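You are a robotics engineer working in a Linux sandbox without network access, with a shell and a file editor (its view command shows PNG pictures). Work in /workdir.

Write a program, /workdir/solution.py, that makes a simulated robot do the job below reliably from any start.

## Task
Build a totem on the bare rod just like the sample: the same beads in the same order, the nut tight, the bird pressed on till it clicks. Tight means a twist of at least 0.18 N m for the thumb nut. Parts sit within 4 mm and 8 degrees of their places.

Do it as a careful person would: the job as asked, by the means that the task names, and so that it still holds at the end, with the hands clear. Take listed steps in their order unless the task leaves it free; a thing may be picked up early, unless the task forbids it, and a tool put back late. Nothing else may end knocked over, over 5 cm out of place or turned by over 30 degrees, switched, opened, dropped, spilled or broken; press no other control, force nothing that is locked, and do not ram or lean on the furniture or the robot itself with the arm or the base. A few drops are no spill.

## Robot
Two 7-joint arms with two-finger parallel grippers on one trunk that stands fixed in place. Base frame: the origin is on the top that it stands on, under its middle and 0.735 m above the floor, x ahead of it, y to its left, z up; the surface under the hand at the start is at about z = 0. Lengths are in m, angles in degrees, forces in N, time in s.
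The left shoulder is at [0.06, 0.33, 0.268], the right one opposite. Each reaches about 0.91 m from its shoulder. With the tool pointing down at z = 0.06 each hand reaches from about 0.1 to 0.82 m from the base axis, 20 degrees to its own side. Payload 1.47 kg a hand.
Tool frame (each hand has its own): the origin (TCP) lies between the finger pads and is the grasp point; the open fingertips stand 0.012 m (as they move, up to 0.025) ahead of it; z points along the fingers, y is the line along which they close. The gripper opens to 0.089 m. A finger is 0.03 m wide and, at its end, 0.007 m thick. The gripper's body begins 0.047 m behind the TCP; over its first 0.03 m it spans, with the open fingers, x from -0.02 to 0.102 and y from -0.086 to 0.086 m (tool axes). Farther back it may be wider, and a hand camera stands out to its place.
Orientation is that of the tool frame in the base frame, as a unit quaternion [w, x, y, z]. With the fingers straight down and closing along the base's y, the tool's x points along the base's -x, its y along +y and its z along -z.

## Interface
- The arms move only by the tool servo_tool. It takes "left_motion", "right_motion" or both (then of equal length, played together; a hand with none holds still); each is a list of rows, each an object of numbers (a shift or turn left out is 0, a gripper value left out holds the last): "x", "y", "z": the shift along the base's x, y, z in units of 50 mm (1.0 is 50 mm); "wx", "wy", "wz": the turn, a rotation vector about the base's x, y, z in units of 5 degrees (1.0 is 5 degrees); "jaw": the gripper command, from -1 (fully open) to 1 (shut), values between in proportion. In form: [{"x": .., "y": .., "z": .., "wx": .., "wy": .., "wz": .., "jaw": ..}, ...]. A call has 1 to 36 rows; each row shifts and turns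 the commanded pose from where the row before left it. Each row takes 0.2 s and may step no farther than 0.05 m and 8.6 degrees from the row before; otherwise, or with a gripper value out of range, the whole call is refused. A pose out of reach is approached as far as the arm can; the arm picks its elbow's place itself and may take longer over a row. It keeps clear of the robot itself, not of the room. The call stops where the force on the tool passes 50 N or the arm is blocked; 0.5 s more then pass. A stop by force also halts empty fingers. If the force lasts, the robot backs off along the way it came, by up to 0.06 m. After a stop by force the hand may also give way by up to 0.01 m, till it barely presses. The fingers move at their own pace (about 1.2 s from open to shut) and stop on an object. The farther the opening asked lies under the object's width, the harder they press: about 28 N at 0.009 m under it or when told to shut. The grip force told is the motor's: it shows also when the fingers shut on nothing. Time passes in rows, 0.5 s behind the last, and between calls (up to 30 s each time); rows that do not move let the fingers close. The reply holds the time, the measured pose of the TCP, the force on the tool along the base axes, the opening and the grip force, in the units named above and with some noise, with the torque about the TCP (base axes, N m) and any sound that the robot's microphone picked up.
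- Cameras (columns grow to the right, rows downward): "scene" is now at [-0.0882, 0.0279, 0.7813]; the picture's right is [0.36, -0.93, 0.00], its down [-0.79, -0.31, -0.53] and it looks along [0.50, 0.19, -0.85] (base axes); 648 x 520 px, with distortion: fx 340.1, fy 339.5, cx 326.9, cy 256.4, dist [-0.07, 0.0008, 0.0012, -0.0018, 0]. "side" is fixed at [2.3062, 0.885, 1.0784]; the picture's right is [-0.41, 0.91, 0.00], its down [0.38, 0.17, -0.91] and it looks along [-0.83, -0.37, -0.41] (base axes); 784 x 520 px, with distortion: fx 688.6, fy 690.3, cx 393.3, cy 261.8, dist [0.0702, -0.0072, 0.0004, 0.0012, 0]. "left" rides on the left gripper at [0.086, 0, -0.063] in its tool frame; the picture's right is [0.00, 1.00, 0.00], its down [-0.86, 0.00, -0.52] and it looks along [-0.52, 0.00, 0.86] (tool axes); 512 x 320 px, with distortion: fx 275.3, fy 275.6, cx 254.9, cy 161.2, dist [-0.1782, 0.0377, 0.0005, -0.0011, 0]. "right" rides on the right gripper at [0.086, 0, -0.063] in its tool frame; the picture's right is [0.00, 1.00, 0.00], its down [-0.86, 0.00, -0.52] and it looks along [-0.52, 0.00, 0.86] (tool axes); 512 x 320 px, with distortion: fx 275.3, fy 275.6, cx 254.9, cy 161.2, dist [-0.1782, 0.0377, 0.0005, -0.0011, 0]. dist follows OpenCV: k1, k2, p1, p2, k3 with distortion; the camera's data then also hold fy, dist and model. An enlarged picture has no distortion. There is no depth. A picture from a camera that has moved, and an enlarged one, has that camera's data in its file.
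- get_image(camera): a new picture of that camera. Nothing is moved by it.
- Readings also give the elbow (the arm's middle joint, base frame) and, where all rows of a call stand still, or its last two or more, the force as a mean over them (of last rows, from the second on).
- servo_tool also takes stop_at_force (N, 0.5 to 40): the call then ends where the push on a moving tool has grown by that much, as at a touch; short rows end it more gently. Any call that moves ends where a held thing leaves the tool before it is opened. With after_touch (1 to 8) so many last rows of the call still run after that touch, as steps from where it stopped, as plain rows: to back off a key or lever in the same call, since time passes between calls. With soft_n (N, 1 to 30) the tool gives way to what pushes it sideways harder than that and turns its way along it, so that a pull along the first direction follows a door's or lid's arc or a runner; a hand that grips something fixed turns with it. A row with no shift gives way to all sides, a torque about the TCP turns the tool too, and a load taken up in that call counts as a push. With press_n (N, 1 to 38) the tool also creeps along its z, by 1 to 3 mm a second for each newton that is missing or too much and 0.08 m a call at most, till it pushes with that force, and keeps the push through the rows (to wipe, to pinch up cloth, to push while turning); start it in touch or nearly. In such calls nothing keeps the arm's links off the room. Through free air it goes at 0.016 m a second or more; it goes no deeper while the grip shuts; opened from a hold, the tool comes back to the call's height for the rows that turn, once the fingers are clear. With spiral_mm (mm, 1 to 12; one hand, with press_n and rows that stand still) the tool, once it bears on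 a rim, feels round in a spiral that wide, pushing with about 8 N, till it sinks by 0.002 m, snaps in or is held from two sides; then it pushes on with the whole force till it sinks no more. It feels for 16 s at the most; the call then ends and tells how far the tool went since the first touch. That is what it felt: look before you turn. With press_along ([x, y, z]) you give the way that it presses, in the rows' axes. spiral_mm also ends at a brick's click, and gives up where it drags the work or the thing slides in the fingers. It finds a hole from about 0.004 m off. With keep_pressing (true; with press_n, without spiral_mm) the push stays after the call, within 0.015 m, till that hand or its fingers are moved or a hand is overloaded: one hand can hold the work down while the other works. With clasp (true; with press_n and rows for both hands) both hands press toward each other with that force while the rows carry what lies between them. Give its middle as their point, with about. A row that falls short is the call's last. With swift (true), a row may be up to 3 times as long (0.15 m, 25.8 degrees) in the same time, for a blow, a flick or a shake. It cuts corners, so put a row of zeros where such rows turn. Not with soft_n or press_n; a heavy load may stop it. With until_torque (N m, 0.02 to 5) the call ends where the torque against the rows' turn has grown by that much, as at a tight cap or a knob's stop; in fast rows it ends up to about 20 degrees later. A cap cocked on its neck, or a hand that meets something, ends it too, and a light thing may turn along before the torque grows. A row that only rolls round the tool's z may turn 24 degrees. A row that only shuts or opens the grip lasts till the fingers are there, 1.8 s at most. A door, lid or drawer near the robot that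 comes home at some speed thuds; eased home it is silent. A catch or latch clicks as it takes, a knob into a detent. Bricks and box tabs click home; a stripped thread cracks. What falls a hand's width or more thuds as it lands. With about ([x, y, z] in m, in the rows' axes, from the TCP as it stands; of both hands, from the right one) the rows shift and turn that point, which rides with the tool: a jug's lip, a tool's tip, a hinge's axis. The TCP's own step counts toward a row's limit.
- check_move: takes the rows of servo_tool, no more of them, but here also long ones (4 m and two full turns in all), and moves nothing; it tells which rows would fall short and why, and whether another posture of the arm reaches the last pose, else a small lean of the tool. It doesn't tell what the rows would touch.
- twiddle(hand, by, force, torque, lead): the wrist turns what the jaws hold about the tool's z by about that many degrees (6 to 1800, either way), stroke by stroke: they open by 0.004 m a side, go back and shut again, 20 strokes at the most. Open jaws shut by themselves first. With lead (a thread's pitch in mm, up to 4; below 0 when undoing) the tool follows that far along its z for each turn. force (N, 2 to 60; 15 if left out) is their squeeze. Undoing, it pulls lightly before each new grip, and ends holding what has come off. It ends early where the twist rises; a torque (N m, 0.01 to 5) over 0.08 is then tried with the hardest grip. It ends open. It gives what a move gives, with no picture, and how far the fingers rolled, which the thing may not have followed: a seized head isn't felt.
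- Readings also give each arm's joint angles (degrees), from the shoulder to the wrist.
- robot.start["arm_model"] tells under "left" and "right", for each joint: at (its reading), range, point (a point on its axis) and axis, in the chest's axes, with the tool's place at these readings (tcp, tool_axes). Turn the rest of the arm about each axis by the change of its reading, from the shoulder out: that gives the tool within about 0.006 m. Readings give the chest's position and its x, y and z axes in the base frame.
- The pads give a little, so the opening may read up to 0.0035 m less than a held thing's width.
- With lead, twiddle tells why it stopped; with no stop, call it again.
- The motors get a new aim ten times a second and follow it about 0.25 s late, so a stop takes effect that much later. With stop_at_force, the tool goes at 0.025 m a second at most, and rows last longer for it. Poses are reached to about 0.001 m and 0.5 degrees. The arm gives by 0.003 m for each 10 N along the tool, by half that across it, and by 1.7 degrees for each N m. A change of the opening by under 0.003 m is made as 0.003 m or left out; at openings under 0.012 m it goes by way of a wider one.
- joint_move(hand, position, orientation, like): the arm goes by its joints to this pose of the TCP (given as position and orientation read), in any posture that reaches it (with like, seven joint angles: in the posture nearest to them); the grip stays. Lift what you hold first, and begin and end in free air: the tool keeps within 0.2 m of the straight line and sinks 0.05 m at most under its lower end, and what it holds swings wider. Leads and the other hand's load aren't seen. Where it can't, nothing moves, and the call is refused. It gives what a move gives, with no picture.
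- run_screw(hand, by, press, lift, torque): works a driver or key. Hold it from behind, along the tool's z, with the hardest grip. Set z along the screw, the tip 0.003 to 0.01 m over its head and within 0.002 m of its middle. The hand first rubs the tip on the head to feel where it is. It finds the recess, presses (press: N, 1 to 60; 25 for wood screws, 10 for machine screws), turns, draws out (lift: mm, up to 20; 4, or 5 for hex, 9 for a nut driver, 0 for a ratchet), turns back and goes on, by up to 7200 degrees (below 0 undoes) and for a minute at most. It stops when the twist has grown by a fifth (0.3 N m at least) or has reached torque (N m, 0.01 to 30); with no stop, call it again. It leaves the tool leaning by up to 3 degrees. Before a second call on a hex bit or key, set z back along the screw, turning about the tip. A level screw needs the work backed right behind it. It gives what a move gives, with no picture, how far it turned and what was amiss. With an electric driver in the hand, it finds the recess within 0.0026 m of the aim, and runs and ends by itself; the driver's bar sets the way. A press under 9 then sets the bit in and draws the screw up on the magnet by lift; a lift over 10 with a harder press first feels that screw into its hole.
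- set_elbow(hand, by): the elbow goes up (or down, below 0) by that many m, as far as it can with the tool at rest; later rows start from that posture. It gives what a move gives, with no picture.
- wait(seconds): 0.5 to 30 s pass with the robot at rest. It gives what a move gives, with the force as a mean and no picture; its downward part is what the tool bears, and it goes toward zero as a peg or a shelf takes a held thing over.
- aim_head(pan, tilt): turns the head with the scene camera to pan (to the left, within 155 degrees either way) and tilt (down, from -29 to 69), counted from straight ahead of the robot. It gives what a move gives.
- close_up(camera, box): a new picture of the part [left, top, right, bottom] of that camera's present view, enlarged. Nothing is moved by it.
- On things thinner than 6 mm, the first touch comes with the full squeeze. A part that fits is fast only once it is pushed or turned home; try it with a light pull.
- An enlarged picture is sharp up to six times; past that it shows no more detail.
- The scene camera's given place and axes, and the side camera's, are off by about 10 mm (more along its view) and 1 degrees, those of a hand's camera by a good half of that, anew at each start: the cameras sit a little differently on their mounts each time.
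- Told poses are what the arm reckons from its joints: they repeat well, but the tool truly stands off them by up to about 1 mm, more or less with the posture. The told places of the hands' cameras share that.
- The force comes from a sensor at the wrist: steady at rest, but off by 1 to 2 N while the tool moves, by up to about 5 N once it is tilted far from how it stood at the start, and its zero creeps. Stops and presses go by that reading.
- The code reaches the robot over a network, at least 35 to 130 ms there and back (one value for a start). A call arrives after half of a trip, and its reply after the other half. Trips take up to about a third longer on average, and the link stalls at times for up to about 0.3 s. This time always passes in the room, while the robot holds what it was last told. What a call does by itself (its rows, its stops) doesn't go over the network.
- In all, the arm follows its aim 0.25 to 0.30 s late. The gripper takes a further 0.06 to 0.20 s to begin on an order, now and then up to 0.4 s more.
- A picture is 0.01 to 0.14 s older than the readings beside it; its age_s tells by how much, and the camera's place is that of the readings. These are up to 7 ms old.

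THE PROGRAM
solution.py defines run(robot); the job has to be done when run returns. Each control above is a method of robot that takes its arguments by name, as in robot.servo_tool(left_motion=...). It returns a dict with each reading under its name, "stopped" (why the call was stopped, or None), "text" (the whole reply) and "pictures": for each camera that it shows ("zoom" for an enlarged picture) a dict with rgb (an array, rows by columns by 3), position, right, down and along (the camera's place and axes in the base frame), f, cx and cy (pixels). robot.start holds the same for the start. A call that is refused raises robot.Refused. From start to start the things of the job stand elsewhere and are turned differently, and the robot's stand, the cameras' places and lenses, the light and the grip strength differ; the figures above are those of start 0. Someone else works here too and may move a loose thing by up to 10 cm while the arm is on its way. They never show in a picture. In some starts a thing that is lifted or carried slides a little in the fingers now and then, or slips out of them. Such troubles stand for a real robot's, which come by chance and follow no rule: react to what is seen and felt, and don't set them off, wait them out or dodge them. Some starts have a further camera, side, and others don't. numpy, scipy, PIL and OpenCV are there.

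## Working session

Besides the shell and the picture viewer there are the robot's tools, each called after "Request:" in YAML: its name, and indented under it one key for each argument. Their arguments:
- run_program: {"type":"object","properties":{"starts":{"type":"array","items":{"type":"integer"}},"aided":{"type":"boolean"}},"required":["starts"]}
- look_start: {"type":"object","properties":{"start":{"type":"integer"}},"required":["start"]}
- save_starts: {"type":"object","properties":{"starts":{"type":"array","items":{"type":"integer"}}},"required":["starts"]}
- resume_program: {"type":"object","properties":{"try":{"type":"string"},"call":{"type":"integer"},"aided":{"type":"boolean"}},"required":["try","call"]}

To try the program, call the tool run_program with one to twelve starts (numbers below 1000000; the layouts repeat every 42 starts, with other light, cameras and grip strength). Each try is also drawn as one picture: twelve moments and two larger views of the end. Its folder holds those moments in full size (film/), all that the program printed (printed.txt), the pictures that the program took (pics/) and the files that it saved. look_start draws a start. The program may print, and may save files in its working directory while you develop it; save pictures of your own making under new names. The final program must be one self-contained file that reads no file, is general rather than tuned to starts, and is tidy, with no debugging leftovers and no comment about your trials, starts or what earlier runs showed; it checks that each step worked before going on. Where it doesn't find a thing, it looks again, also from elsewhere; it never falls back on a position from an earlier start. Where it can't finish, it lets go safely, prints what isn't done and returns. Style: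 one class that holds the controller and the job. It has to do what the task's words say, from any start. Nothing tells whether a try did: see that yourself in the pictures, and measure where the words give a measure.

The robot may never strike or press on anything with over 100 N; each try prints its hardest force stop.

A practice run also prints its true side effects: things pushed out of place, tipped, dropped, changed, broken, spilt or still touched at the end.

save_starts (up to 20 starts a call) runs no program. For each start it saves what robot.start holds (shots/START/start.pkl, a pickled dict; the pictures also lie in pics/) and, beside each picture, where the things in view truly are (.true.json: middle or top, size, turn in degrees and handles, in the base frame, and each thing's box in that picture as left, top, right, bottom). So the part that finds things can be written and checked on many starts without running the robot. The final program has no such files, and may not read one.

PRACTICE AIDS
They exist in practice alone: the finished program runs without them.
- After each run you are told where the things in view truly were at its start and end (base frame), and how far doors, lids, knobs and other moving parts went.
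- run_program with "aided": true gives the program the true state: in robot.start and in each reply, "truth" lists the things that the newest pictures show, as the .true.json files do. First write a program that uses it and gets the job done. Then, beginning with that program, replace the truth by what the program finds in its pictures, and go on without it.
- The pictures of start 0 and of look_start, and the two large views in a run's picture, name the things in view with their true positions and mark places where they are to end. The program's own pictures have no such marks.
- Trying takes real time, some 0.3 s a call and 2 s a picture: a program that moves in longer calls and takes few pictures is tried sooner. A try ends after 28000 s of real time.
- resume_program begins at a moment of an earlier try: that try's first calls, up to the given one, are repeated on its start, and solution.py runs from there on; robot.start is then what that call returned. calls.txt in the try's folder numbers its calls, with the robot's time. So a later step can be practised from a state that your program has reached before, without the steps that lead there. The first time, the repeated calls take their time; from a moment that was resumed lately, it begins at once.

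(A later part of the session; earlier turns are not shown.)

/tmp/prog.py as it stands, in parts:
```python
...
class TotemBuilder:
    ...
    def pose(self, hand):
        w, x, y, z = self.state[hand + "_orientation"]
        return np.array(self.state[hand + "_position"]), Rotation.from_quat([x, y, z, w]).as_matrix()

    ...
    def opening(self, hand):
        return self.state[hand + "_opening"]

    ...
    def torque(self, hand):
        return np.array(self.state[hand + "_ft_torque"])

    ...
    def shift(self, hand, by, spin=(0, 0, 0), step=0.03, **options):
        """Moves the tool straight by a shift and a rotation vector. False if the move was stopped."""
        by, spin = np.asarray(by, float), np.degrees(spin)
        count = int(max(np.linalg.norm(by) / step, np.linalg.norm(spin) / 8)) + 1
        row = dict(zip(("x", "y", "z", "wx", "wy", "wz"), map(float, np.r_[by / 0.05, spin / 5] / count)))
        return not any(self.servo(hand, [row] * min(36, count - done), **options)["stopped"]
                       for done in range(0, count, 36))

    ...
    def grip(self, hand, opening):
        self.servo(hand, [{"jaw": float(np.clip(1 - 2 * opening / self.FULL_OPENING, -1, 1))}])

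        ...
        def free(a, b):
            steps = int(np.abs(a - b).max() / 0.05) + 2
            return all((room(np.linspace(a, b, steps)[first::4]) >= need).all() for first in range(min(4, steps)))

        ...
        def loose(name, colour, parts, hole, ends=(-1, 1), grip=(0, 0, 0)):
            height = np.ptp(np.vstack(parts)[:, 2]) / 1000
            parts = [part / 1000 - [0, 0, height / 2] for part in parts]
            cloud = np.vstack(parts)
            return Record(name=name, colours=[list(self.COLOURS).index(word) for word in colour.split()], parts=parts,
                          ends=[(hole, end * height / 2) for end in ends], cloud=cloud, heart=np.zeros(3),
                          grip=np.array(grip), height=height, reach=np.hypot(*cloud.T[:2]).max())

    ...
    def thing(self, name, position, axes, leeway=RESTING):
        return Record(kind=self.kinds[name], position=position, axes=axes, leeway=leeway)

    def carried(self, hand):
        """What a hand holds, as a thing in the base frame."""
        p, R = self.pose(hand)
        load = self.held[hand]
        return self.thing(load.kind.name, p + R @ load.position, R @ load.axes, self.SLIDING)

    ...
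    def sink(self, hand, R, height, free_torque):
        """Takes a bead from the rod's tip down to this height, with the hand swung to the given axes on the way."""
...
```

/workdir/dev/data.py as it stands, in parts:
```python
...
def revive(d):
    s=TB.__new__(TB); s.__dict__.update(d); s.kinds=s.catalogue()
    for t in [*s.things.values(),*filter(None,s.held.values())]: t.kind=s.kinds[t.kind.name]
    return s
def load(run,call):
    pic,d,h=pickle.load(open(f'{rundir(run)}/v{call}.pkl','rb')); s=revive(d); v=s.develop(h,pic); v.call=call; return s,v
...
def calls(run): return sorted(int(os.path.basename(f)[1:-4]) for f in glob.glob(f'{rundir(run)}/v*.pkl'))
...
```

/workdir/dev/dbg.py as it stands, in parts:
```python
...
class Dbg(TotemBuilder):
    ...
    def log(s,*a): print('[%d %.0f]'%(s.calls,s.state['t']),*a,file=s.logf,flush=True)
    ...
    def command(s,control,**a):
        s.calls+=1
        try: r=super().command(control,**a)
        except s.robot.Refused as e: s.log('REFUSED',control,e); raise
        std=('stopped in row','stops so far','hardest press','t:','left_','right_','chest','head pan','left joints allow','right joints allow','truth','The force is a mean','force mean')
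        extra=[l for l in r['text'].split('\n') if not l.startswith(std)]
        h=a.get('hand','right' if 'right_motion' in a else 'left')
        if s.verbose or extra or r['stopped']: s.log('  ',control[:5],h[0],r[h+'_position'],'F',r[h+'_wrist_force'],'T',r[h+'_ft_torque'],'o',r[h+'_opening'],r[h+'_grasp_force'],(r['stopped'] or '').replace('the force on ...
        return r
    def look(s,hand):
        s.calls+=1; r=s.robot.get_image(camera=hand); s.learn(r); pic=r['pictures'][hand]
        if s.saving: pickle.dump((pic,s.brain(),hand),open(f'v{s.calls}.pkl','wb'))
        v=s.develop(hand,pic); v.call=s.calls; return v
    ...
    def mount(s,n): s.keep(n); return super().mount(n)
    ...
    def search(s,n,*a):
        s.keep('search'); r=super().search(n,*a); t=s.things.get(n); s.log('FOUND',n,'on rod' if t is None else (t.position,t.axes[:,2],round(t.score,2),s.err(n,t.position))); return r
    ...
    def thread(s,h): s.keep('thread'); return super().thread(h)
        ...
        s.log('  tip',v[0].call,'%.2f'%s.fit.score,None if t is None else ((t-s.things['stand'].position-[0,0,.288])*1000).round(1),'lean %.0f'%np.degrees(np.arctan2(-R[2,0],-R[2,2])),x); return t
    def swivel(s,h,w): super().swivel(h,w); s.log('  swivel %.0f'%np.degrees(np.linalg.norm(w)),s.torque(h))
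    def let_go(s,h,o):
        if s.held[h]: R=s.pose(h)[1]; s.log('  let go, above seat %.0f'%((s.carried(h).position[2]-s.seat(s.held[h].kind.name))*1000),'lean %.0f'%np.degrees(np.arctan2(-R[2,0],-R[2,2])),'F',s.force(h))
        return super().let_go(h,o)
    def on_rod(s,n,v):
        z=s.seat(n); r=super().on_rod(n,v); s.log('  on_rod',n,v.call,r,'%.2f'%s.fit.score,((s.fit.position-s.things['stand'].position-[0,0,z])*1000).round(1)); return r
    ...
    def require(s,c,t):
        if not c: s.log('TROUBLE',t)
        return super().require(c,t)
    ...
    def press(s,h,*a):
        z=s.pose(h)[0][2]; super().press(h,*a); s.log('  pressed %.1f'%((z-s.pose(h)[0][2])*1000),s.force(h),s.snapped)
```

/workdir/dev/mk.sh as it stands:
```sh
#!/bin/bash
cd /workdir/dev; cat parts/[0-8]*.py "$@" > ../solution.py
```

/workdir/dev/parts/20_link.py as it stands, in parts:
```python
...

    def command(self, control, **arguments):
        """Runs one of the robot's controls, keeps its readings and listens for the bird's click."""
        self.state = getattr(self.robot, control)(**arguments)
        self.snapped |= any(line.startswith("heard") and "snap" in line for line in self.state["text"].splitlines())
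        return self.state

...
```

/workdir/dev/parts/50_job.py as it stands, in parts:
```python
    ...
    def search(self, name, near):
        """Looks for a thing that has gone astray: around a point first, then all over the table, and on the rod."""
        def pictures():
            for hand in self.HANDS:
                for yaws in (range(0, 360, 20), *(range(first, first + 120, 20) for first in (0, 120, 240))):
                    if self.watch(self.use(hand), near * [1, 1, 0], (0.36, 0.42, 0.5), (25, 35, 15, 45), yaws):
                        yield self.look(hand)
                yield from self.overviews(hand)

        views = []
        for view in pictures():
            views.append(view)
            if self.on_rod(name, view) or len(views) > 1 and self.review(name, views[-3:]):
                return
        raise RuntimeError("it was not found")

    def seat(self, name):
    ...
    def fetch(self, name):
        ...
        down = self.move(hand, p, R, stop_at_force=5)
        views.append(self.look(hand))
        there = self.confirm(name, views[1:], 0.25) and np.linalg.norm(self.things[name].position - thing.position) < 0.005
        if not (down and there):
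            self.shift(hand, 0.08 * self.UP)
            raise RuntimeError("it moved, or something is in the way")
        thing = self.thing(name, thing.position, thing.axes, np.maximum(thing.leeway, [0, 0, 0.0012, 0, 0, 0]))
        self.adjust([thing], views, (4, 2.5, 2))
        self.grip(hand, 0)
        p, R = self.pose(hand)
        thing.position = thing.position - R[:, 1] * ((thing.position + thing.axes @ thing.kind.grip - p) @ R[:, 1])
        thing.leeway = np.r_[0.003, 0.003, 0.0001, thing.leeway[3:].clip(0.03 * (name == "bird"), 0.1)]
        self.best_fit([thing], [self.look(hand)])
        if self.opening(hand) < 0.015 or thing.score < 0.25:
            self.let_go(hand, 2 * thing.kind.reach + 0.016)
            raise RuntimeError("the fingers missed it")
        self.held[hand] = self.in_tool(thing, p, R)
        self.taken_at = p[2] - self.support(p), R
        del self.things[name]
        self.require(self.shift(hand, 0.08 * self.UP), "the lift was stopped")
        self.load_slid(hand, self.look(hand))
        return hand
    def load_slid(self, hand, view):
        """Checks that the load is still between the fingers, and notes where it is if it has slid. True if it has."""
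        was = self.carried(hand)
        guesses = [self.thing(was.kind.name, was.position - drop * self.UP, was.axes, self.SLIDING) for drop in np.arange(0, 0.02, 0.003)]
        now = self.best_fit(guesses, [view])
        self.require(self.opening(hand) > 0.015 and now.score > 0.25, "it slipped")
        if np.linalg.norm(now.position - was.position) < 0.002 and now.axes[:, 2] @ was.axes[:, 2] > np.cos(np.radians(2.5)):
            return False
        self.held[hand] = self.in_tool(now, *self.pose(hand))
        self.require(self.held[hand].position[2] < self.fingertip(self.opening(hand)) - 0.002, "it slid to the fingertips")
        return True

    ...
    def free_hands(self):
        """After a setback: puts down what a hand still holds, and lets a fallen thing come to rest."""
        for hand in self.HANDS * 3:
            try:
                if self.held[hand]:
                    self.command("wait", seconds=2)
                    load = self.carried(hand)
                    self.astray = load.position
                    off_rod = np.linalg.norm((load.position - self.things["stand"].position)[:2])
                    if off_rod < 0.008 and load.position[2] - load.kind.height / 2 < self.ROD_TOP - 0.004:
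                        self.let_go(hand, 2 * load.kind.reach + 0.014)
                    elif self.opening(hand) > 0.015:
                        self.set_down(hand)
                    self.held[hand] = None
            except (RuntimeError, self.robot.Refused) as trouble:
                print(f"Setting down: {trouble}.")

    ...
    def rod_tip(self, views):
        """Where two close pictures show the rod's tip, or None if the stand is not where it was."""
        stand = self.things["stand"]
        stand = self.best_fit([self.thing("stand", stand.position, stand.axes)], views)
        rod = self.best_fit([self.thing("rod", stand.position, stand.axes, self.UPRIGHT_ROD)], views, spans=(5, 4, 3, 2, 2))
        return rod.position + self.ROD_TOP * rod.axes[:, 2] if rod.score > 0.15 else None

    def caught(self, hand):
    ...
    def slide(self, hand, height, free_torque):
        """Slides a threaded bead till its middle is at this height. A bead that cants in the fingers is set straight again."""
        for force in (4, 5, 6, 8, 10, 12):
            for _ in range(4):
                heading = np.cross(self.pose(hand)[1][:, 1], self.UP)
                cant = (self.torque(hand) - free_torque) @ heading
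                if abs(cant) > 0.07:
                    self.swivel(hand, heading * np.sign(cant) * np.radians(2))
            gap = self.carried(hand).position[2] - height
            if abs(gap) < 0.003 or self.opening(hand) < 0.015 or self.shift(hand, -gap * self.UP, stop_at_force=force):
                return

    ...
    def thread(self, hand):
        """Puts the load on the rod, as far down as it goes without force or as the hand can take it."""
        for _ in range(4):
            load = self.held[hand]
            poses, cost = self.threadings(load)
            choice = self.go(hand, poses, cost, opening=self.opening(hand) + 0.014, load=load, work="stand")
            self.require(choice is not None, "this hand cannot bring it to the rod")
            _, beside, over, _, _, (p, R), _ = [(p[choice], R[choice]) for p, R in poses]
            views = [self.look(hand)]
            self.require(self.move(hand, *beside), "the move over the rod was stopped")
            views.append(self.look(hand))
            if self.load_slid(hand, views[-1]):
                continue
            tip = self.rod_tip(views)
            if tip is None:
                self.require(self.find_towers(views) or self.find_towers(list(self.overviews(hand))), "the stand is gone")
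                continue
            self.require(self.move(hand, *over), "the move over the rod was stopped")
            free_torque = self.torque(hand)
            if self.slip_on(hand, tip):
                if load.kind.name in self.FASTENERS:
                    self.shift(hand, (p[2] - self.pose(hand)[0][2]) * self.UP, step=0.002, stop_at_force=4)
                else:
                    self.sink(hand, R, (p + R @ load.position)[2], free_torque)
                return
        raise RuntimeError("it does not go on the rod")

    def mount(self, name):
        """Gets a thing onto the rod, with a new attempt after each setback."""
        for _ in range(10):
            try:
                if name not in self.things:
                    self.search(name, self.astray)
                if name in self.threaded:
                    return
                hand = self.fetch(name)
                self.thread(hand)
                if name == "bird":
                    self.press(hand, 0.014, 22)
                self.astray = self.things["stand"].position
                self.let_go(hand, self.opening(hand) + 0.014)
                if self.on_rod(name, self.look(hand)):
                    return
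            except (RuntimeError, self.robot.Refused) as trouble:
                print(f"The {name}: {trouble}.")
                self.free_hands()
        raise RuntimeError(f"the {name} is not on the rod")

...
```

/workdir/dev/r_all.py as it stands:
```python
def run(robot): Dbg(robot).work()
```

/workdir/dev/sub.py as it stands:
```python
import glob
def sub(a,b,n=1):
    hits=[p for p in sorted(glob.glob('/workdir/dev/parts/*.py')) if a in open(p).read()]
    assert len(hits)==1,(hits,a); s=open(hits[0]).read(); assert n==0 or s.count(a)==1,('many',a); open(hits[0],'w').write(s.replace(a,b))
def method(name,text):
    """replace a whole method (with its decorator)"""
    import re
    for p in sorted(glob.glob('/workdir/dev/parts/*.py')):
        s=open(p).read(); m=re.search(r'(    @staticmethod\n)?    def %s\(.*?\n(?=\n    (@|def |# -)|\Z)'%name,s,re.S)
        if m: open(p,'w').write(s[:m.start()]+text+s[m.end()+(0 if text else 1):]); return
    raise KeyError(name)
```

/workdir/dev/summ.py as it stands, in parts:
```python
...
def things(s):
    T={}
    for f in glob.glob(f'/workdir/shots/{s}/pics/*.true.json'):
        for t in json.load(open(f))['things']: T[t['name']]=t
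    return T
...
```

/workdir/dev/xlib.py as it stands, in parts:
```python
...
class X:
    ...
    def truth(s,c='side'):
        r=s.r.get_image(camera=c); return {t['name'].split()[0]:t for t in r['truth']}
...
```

```bash
cd /workdir/dev; cat > e.py <<'E'
from sub import *
sub('''    def command(self, control''','''    def holds(self, hand):
        return self.opening(hand) > 0.015 and self.state[hand + "_grasp_force"] > 6

    def command(self, control''')
sub('''        self.grip(hand, 0)
        p, R = self.pose(hand)
''','''        self.grip(hand, 0)
        # Fingers that are told to shut would squirt a round thing away if it slid.
        self.grip(hand, self.opening(hand) - 0.004)
        p, R = self.pose(hand)
''')
sub("if self.opening(hand) < 0.015 or thing.score < 0.25:","if not self.holds(hand) or thing.score < 0.25:")
sub("self.require(self.opening(hand) > 0.015 and now.score > 0.25","self.require(self.holds(hand) and now.score > 0.25")
sub("elif self.opening(hand) > 0.015:","elif self.holds(hand):")
sub("        if self.opening(hand) > 0.015:\n","        if self.holds(hand):\n")
sub("abs(gap) < 0.003 or self.opening(hand) < 0.015 or","abs(gap) < 0.003 or not self.holds(hand) or")
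sub('''                    self.press(hand, 0.014, 22)
''','''                    self.grip(hand, 0)
                    self.press(hand, 0.014, 22)
''')
E
python3 e.py; grep -n "0.015" parts/*.py | grep opening; ls ../runs/034_start31/*thread.ckpt | sort -t/ -k4 -n | head -3; cat > r_x.py <<'E'
class X(Dbg):
    def swivel(s,hand,spin):
        s.shift(hand,np.zeros(3),spin,about=(s.pose(hand)[1]@s.held[hand].position).tolist(),soft_n=2); s.log('  axis',s.pose(hand)[1][:,2],s.pose(hand)[1][:,1],s.carried(hand).position)
    def slide(s,hand,height,free):
        for force in (5,8):
            gap=s.carried(hand).position[2]-height
            if abs(gap)<.003: return
            s.shift(hand,-gap*s.UP,step=.005,stop_at_force=force,soft_n=2); s.log('  axis',s.pose(hand)[1][:,2],s.pose(hand)[1][:,1],s.carried(hand).position,height)
def run(robot):
    b=X(robot,resume='/workdir/runs/034_start31/66_thread.ckpt'); b.verbose=True; h='left'
    b.grip(h,b.opening(h)-.004)
    b.thread(h); b.let_go(h,b.opening(h)+.014); b.on_rod('ball',b.look(h)); b.log(b.truth['stand'])
    b.mount('saucer'); b.log(b.truth['stand'])
E
./mk.sh dbg.py r_x.py
```

```text
parts/20_link.py:43:        return self.opening(hand) > 0.015 and self.state[hand + "_grasp_force"] > 6
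../runs/034_start31/66_thread.ckpt
../runs/034_start31/101_thread.ckpt
../runs/034_start31/136_thread.ckpt
```

Request:
resume_program:
  try: "034_start31"
  call: 66
  aided: true

```text
start 31: the program ran to its end; ended at 182 s after 44 calls; force stops 0; side effects: none; picture: runs/036_start31/film.png
truly, at the start (base frame, m): totem stand middle [0.468, 0.266, 0.144], turned 37.0 degrees; ball bead middle [0.426, -0.125, 0.02], turned -167.0 degrees; saucer bead middle [0.599, 0.397, 0.009], turned -150.0 degrees; melon bead middle [0.683, 0.186, 0.018], turned 176.0 degrees; drum bead middle [0.344, 0.08, 0.015], turned -34.0 degrees; diamond bead middle [0.295, 0.309, 0.015], turned 169.0 degrees; bell bead middle [0.81, 0.272, 0.017], turned -41.0 degrees; berry bead middle [0.683, 0.32, 0.014], turned -106.0 degrees; thumb nut middle [0.299, -0.03, 0.007], turned -83.0 degrees; bird finial middle [0.63, 0.045, 0.012], turned 116.0 degrees; sample totem middle [0.345, 0.452, 0.163], turned 53.0 degrees; barrel bead middle [0.396, 0.014, 0.023], turned 45.0 degrees; cone bead middle [0.53, 0.021, 0.016], turned 45.0 degrees
truly, at the end (base frame, m): totem stand middle [0.467, 0.266, 0.144], turned 37.0 degrees; ball bead middle [0.467, 0.267, 0.065], turned -42.0 degrees; saucer bead middle [0.468, 0.267, 0.094], turned -140.0 degrees; melon bead middle [0.683, 0.186, 0.018], turned 176.0 degrees; drum bead middle [0.344, 0.08, 0.015], turned -34.0 degrees; diamond bead middle [0.295, 0.309, 0.015], turned 169.0 degrees; bell bead middle [0.81, 0.272, 0.017], turned -41.0 degrees; berry bead middle [0.683, 0.32, 0.014], turned -106.0 degrees; thumb nut middle [0.299, -0.03, 0.007], turned -83.0 degrees; bird finial middle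 [0.63, 0.045, 0.012], turned 116.0 degrees; sample totem middle [0.345, 0.452, 0.163], turned 53.0 degrees; cone bead middle [0.53, 0.021, 0.016], turned 45.0 degrees; barrel bead middle [0.396, 0.014, 0.023], turned 45.0 degrees
```

```bash
cd /workdir/runs; cut -c1-260 036_start31/log.txt | grep -v joint | sed 's/stopped in row//; s/(left hand)//'; cat 036_start31/printed.txt | tail -5
```

```text
[67 114]    servo l [0.4249, -0.1257, 0.1055] F [0.2, 0.6, -1.1] T [-0.09, 0.02, 0.0] o 0.0473 17.5  
[67 114] ==== CKPT thread cpu 0
[71 118]    servo l [0.4564, 0.2952, 0.3694] F [-0.3, 0.6, -1.0] T [-0.08, -0.04, 0.0] o 0.0473 17.4  
[72 118]   load 72 0.87 slide 0.8 turn 1.1 o 0.0473 17.4 err [ 0.6 -0.4  0.1] tilt 0
[72 118]   tip 70 0.79 [-0.6 -0.  -1.6] lean 0 err [-1.6  0.3 -1.7] REL(tool) [-1.8 -1.4  1.8]
[73 120]    servo l [0.4671, 0.2663, 0.3287] F [0.0, 0.1, -1.1] T [-0.02, 0.0, 0.0] o 0.0473 17.5  
[74 121]    servo l [0.4661, 0.2672, 0.3182] F [-0.1, 0.4, -0.8] T [-0.05, -0.02, 0.0] o 0.0473 17.4  
[75 123]    servo l [0.4667, 0.2669, 0.3132] F [1.4, -0.1, -0.2] T [-0.04, -0.01, 0.0] o 0.0473 17.1  8 : FORCE 
[76 126]    servo l [0.4665, 0.2663, 0.3046] F [3.3, -0.5, 0.4] T [-0.08, -0.05, 0.01] o 0.0473 17.8  
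[77 128]    servo l [0.4668, 0.2667, 0.2704] F [3.4, -0.3, 0.1] T [-0.07, -0.01, 0.0] o 0.0473 16.8  
[77 128]   axis [-0.0039 -0.0007 -1.    ] [ 0.3426 -0.9395 -0.0007] [0.467  0.2661 0.2641] 0.26399999999999996
[78 130]    servo l [0.472, 0.2676, 0.2674] F [3.4, -3.3, -1.4] T [-0.25, 0.16, -0.03] o 0.0473 17.6  
[78 130]   axis [-0.7589 -0.2789 -0.5884] [ 0.3385 -0.9409  0.0093] [0.4674 0.2652 0.2636]
[79 130]    servo l [0.4716, 0.2675, 0.2672] F [5.9, -2.2, -1.9] T [-0.22, 0.22, -0.03] o 0.0473 17.4  
[79 130]   axis [-0.7228 -0.2626 -0.6392] [ 0.3375 -0.9413  0.0051] [0.4673 0.2652 0.2631]
[80 133]    servo l [0.4717, 0.2673, 0.2411] F [2.4, -0.5, -1.1] T [-0.1, 0.29, -0.07] o 0.0473 17.7  8 : FORCE 
[80 133]   axis [-0.7211 -0.2632 -0.6409] [ 0.3365 -0.9417  0.0081] [0.4674 0.265  0.237 ] 0.06987827996673689
[81 140]    servo l [0.4718, 0.2673, 0.0738] F [0.5, -0.2, -1.7] T [-0.07, 0.23, -0.06] o 0.0473 17.4  
[81 140]   axis [-0.7211 -0.2632 -0.6409] [ 0.3365 -0.9417  0.0081] [0.4675 0.265  0.0697] 0.06987827996673689
[81 140]   let go, above seat 5 lean 50 F [ 0.5 -0.2 -1.7]
[82 141]    servo l [0.4718, 0.2673, 0.0738] F [0.7, -0.1, -1.8] T [-0.05, 0.26, -0.03] o 0.0611 0.0  
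[83 142]    servo l [0.5289, 0.2889, 0.1248] F [0.7, -0.4, -2.1] T [-0.03, 0.3, -0.06] o 0.0608 0.1  
[84 142]   on_rod ball 84 True 0.78 [-0.5  1.1  1. ]
[84 142] {'name': 'totem stand', 'centre': [0.467, 0.266, 0.144], 'size': [0.13, 0.13, 0.288], 'yaw': 37.0, 'tilt': 0, 'foot_top_z': [0.0, 0.288]}
[84 142] ==== CKPT saucer cpu 1
[85 145]    servo l [0.5291, 0.2888, 0.1251] F [0.5, 0.1, -2.3] T [-0.09, 0.3, -0.01] o 0.072 0.1  
[87 148] approach saucer left tilt 0 cpu 1
[89 149]    servo l [0.5998, 0.3977, 0.0757] F [0.3, 0.9, -0.4] T [-0.13, 0.01, 0.0] o 0.072 0.1  
[90 152]    servo l [0.5976, 0.3979, 0.024] F [0.3, 0.4, -0.3] T [-0.06, 0.04, 0.0] o 0.072 0.1  
[92 154]    servo l [0.5977, 0.3978, 0.0245] F [0.2, 0.4, 0.0] T [-0.06, 0.02, 0.0] o 0.0559 27.5  
[93 156]    servo l [0.5977, 0.3978, 0.0244] F [0.2, 0.6, -0.3] T [-0.08, 0.01, 0.0] o 0.0559 17.4  
[95 157]    servo l [0.5979, 0.3979, 0.1041] F [0.1, 0.4, -1.1] T [-0.07, 0.01, 0.0] o 0.0559 17.3  
[96 157]   load 96 0.82 slide 0.7 turn 0.8 o 0.0559 17.3 err [-1.   0.  -0.8] tilt 0
[96 157] ==== CKPT thread cpu 3
[99 161]    servo l [0.4481, 0.2884, 0.367] F [0.0, 0.5, -0.9] T [-0.07, -0.02, 0.0] o 0.0559 17.3  
[100 161]   load 100 0.77 slide 0.2 turn 2.0 o 0.0559 17.3 err [-1.   0.6 -0.9] tilt 0
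[100 161]   tip 98 0.84 [-0.4  0.  -0.8] lean 0 err [-0.4  0.3 -0.9] REL(tool) [ 0.3  0.6 -0.1]
[101 163]    servo l [0.4675, 0.265, 0.3286] F [-0.1, 0.4, -0.7] T [-0.06, -0.02, -0.01] o 0.0559 17.6  
[102 163]    servo l [0.4665, 0.2651, 0.3173] F [0.2, 0.4, -0.9] T [-0.05, 0.01, 0.0] o 0.0559 17.1  
[103 167]    servo l [0.4659, 0.265, 0.3013] F [0.3, 0.0, -0.6] T [0.0, 0.04, 0.0] o 0.0559 17.6  
[104 168]    servo l [0.4663, 0.265, 0.2905] F [0.1, 0.8, -0.7] T [-0.12, 0.01, 0.0] o 0.0559 17.4  
[104 168]   axis [-0.0051  0.0024 -1.    ] [ 0.6411 -0.7674 -0.0051] [0.4662 0.2662 0.2746] 0.27499999999999997
[105 170]    servo l [0.476, 0.2733, 0.2862] F [0.1, -1.8, -1.4] T [-0.14, 0.22, -0.01] o 0.0559 17.6  
[105 170]   axis [-0.6161 -0.5184 -0.593 ] [ 0.6451 -0.7641 -0.0022] [0.4659 0.266  0.2762]
[106 171]    servo l [0.4757, 0.2735, 0.2853] F [0.3, 0.0, -2.5] T [-0.15, 0.2, 0.0] o 0.0559 16.9  
[106 171]   axis [-0.5852 -0.4934 -0.6435] [ 0.6467 -0.7627 -0.0034] [0.4661 0.2666 0.2745]
[107 179]    servo l [0.4753, 0.2726, 0.1093] F [0.3, 0.1, -2.5] T [-0.14, 0.21, -0.01] o 0.0559 17.5  
[107 179]   axis [-0.5867 -0.4913 -0.6437] [ 0.6448 -0.7643 -0.0043] [0.4657 0.2658 0.0985] 0.09887827996673687
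[107 179]   let go, above seat 4 lean 50 F [ 0.3  0.1 -2.5]
[108 180]    servo l [0.4754, 0.2726, 0.1095] F [0.1, 0.3, -2.0] T [-0.17, 0.19, 0.02] o 0.0699 0.0  
[109 182]    servo l [0.5227, 0.3131, 0.161] F [0.5, 0.2, -2.1] T [-0.16, 0.25, -0.03] o 0.0699 0.1  
[110 182]   on_rod saucer 110 True 0.76 [-0.  -0.4  0.2]
[110 182] {'name': 'totem stand', 'centre': [0.467, 0.266, 0.144], 'size': [0.13, 0.13, 0.288], 'yaw': 37.0, 'tilt': 0, 'foot_top_z': [0.0, 0.288]}
```

```bash
cd /workdir/dev; cat > t.py <<'E'
from data import *
for d in sorted(glob.glob('/workdir/runs/034_*'))+sorted(glob.glob('/workdir/runs/032_*')):
    X=[];F=[]
    for c in calls(d):
        pic,b,h=pickle.load(open(f'{d}/v{c}.pkl','rb')); s=revive(b)
        if h!='left': continue
        R=s.pose(h)[1]; X.append(R); F.append(s.force(h))
    X,F=np.array(X),np.array(F); lean=np.degrees(np.arctan2(-X[:,2,0],-X[:,2,2])); lat=np.linalg.norm(F[:,:2],axis=1)
    print(d[-11:],len(F),'lateral: upright %.1f'%lat[abs(lean)<20].max(),' '.join('%.0f:%.1f/%.1f'%(l,a,f[2]) for l,a,f in zip(lean,lat,F) if abs(l)>35)[:110])
E
python3 t.py
```

```text
/034_start0 72 lateral: upright 1.5 39:0.7/0.7 50:0.5/-0.5 50:0.6/0.4 -75:1.7/0.4 -75:1.0/0.5 85:0.6/-0.1 85:0.4/0.6 85:0.7/0.3
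/034_start1 10 lateral: upright 0.9 39:1.9/-1.0 39:0.9/0.0 39:1.7/-0.3
034_start17 79 lateral: upright 1.1 39:0.7/-0.4 39:0.6/0.0 50:0.9/-0.6 50:0.8/-0.5 -75:1.5/-0.9 -75:1.2/-0.6 85:1.9/-1.3 85:2.0/-0.9 85:1.8/-1.2
034_start22 74 lateral: upright 0.9 39:0.8/-0.5 39:0.8/0.3 50:1.0/-0.4 50:0.9/-0.3 50:1.0/-0.1 50:1.1/-0.3 85:1.6/-0.1 85:1.4/0.1 85:1.2/0.4
034_start24 58 lateral: upright 1.4 39:0.1/-0.3 50:0.6/0.2 -75:0.6/0.0 -75:0.6/0.2
034_start29 74 lateral: upright 1.2 39:0.3/1.0 50:0.4/-0.1 50:0.4/-0.2 -75:2.5/0.0 50:1.6/0.4 85:2.1/-1.4 84:2.2/-1.4 84:2.2/-1.0
034_start31 74 lateral: upright 1.5 39:0.3/0.1 39:0.1/0.0 50:0.8/-2.0 50:0.5/-2.0 -75:0.8/-0.4 -75:0.1/-1.0 85:0.8/-1.3 85:0.5/-1.3 85:0.7/-1.1
/034_start5 84 lateral: upright 1.2 39:0.3/0.1 39:0.4/0.4
/032_start0 9 lateral: upright 0.4 38:0.4/0.7
/032_start1 9 lateral: upright 0.8 39:1.9/0.5 39:0.7/0.6
032_start15 9 lateral: upright 0.4 39:0.1/-0.3 39:0.1/-0.3
032_start17 9 lateral: upright 0.5 39:0.6/-0.6 39:0.3/0.0
032_start24 9 lateral: upright 0.6 39:0.5/0.0
032_start28 9 lateral: upright 0.5 39:0.2/-0.3 39:0.2/-0.2
032_start29 9 lateral: upright 0.7 39:0.5/0.9
032_start30 9 lateral: upright 0.3 38:0.2/-0.1 39:0.3/-0.1
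032_start31 9 lateral: upright 0.5 39:0.4/0.1 39:0.6/0.1
032_start33 9 lateral: upright 0.3 39:0.0/-0.1 39:0.3/-0.5
032_start40 9 lateral: upright 0.5 39:0.5/0.3 39:0.1/0.3
/032_start5 9 lateral: upright 0.2 39:0.3/0.0 39:0.7/0.5
```

```bash
cd /workdir/dev; cat > e.py <<'E'
from sub import *
method('swivel','''    def swivel(self, hand, spin, by=(0, 0, 0)):
        """Turns the hand about the middle of its load."""
        self.shift(hand, by, spin, about=(self.pose(hand)[1] @ self.held[hand].position).tolist())

    def ease(self, hand, free):
        """Follows the rod's push and twist on a threaded bead, as against the free readings, till the bead runs loose."""
        for _ in range(4):
            heading = np.cross(self.pose(hand)[1][:, 1], self.UP)
            push, cant = (self.force(hand) - free.force) * [1, 1, 0], (self.torque(hand) - free.torque) @ heading
            if np.linalg.norm(push) > 1.8 or abs(cant) > 0.07:
                self.swivel(hand, heading * np.radians(np.clip(10 * cant, -1.3, 1.3)), 0.0003 * push.clip(-5, 5))
''')
method('slide','''    def slide(self, hand, height, free):
        """Slides a threaded bead till its middle is at this height."""
        for force in (4, 5, 6, 8, 10, 12):
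            self.ease(hand, free)
            gap = self.carried(hand).position[2] - height
            if abs(gap) < 0.003 or not self.holds(hand):
                return
            if self.shift(hand, -gap * self.UP, step=0.005, stop_at_force=force, soft_n=2):
                return
''')
method('sink','''    def sink(self, hand, R, height, free):
        """Takes a bead from the rod's tip down to this height, with the hand swung to the given axes on the way."""
        spin = self.spin(self.pose(hand)[1], R)
        if np.linalg.norm(spin) > 0.1:
            self.slide(hand, self.ROD_TOP - self.held[hand].kind.height / 2 - 0.004, free)
            slack = 0.07 * spin / np.linalg.norm(spin)
            for part in ((spin + slack) / 2, (spin + slack) / 2, -slack):
                self.ease(hand, free)
                self.swivel(hand, part)
        self.slide(hand, height, free)
''')
sub('''            free_torque = self.torque(hand)
''','''            free = Record(force=self.force(hand), torque=self.torque(hand))
''')
sub("[2], free_torque)","[2], free)")
sub('''        return rod.position + self.ROD_TOP * rod.axes[:, 2] if rod.score > 0.15 else None
''','''        if rod.score < 0.15:
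            return None
        tip = rod.position + self.ROD_TOP * rod.axes[:, 2]
        self.things["stand"].position[:2] += 0.4 * (tip - self.things["stand"].position)[:2]
        return tip
''')
sub('''        raise RuntimeError("it was not found")
''','''        raise LookupError(f"the {name} is nowhere to be seen")
''')
sub('''        except (RuntimeError, self.robot.Refused) as trouble:
            print(f"The totem''','''        except (RuntimeError, LookupError, self.robot.Refused) as trouble:
            print(f"The totem''')
E
python3 e.py; python3 - <<'E'
s=open('/workdir/dev/dbg.py').read()
s=s.replace("def swivel(s,h,w): super().swivel(h,w); s.log('  swivel %.0f'%np.degrees(np.linalg.norm(w)),s.torque(h))","def swivel(s,h,w,*a): super().swivel(h,w,*a); s.log('  swivel %.0f'%np.degrees(np.linalg.norm(w)),s.force(h),s.torque(h))")
open('/workdir/dev/dbg.py','w').write(s)
E
cat > brief.py <<'E'
import sys,glob,re,os
for d in sorted(glob.glob(f'/workdir/runs/{sys.argv[1]}_*'),key=lambda d:int(d.split('start')[1])):
    if not os.path.exists(d+'/log.txt'): continue
    L=open(d+'/log.txt').read().split('\n'); print('==',d.split('_')[-1],L[-2][:30])
    for l in L:
        if re.search(r'TROUBLE|FOUND|REFUSED|left the tool|heard: (?!snap)|snapped False|on_rod \w+ \d+ True 0\.[34]|load \d+ 0\.[0-3]|tip \d+ 0\.[0-3]|out of reach|blocked|passe',l) or ('MISSING' in l and 'set()' not in l): print('  ',re.sub(r'F \[.*?\] T \[.*?\]|; the commanded.*?one','',l)[:170])
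E
./mk.sh dbg.py r_all.py
```

```text
(no output)
```

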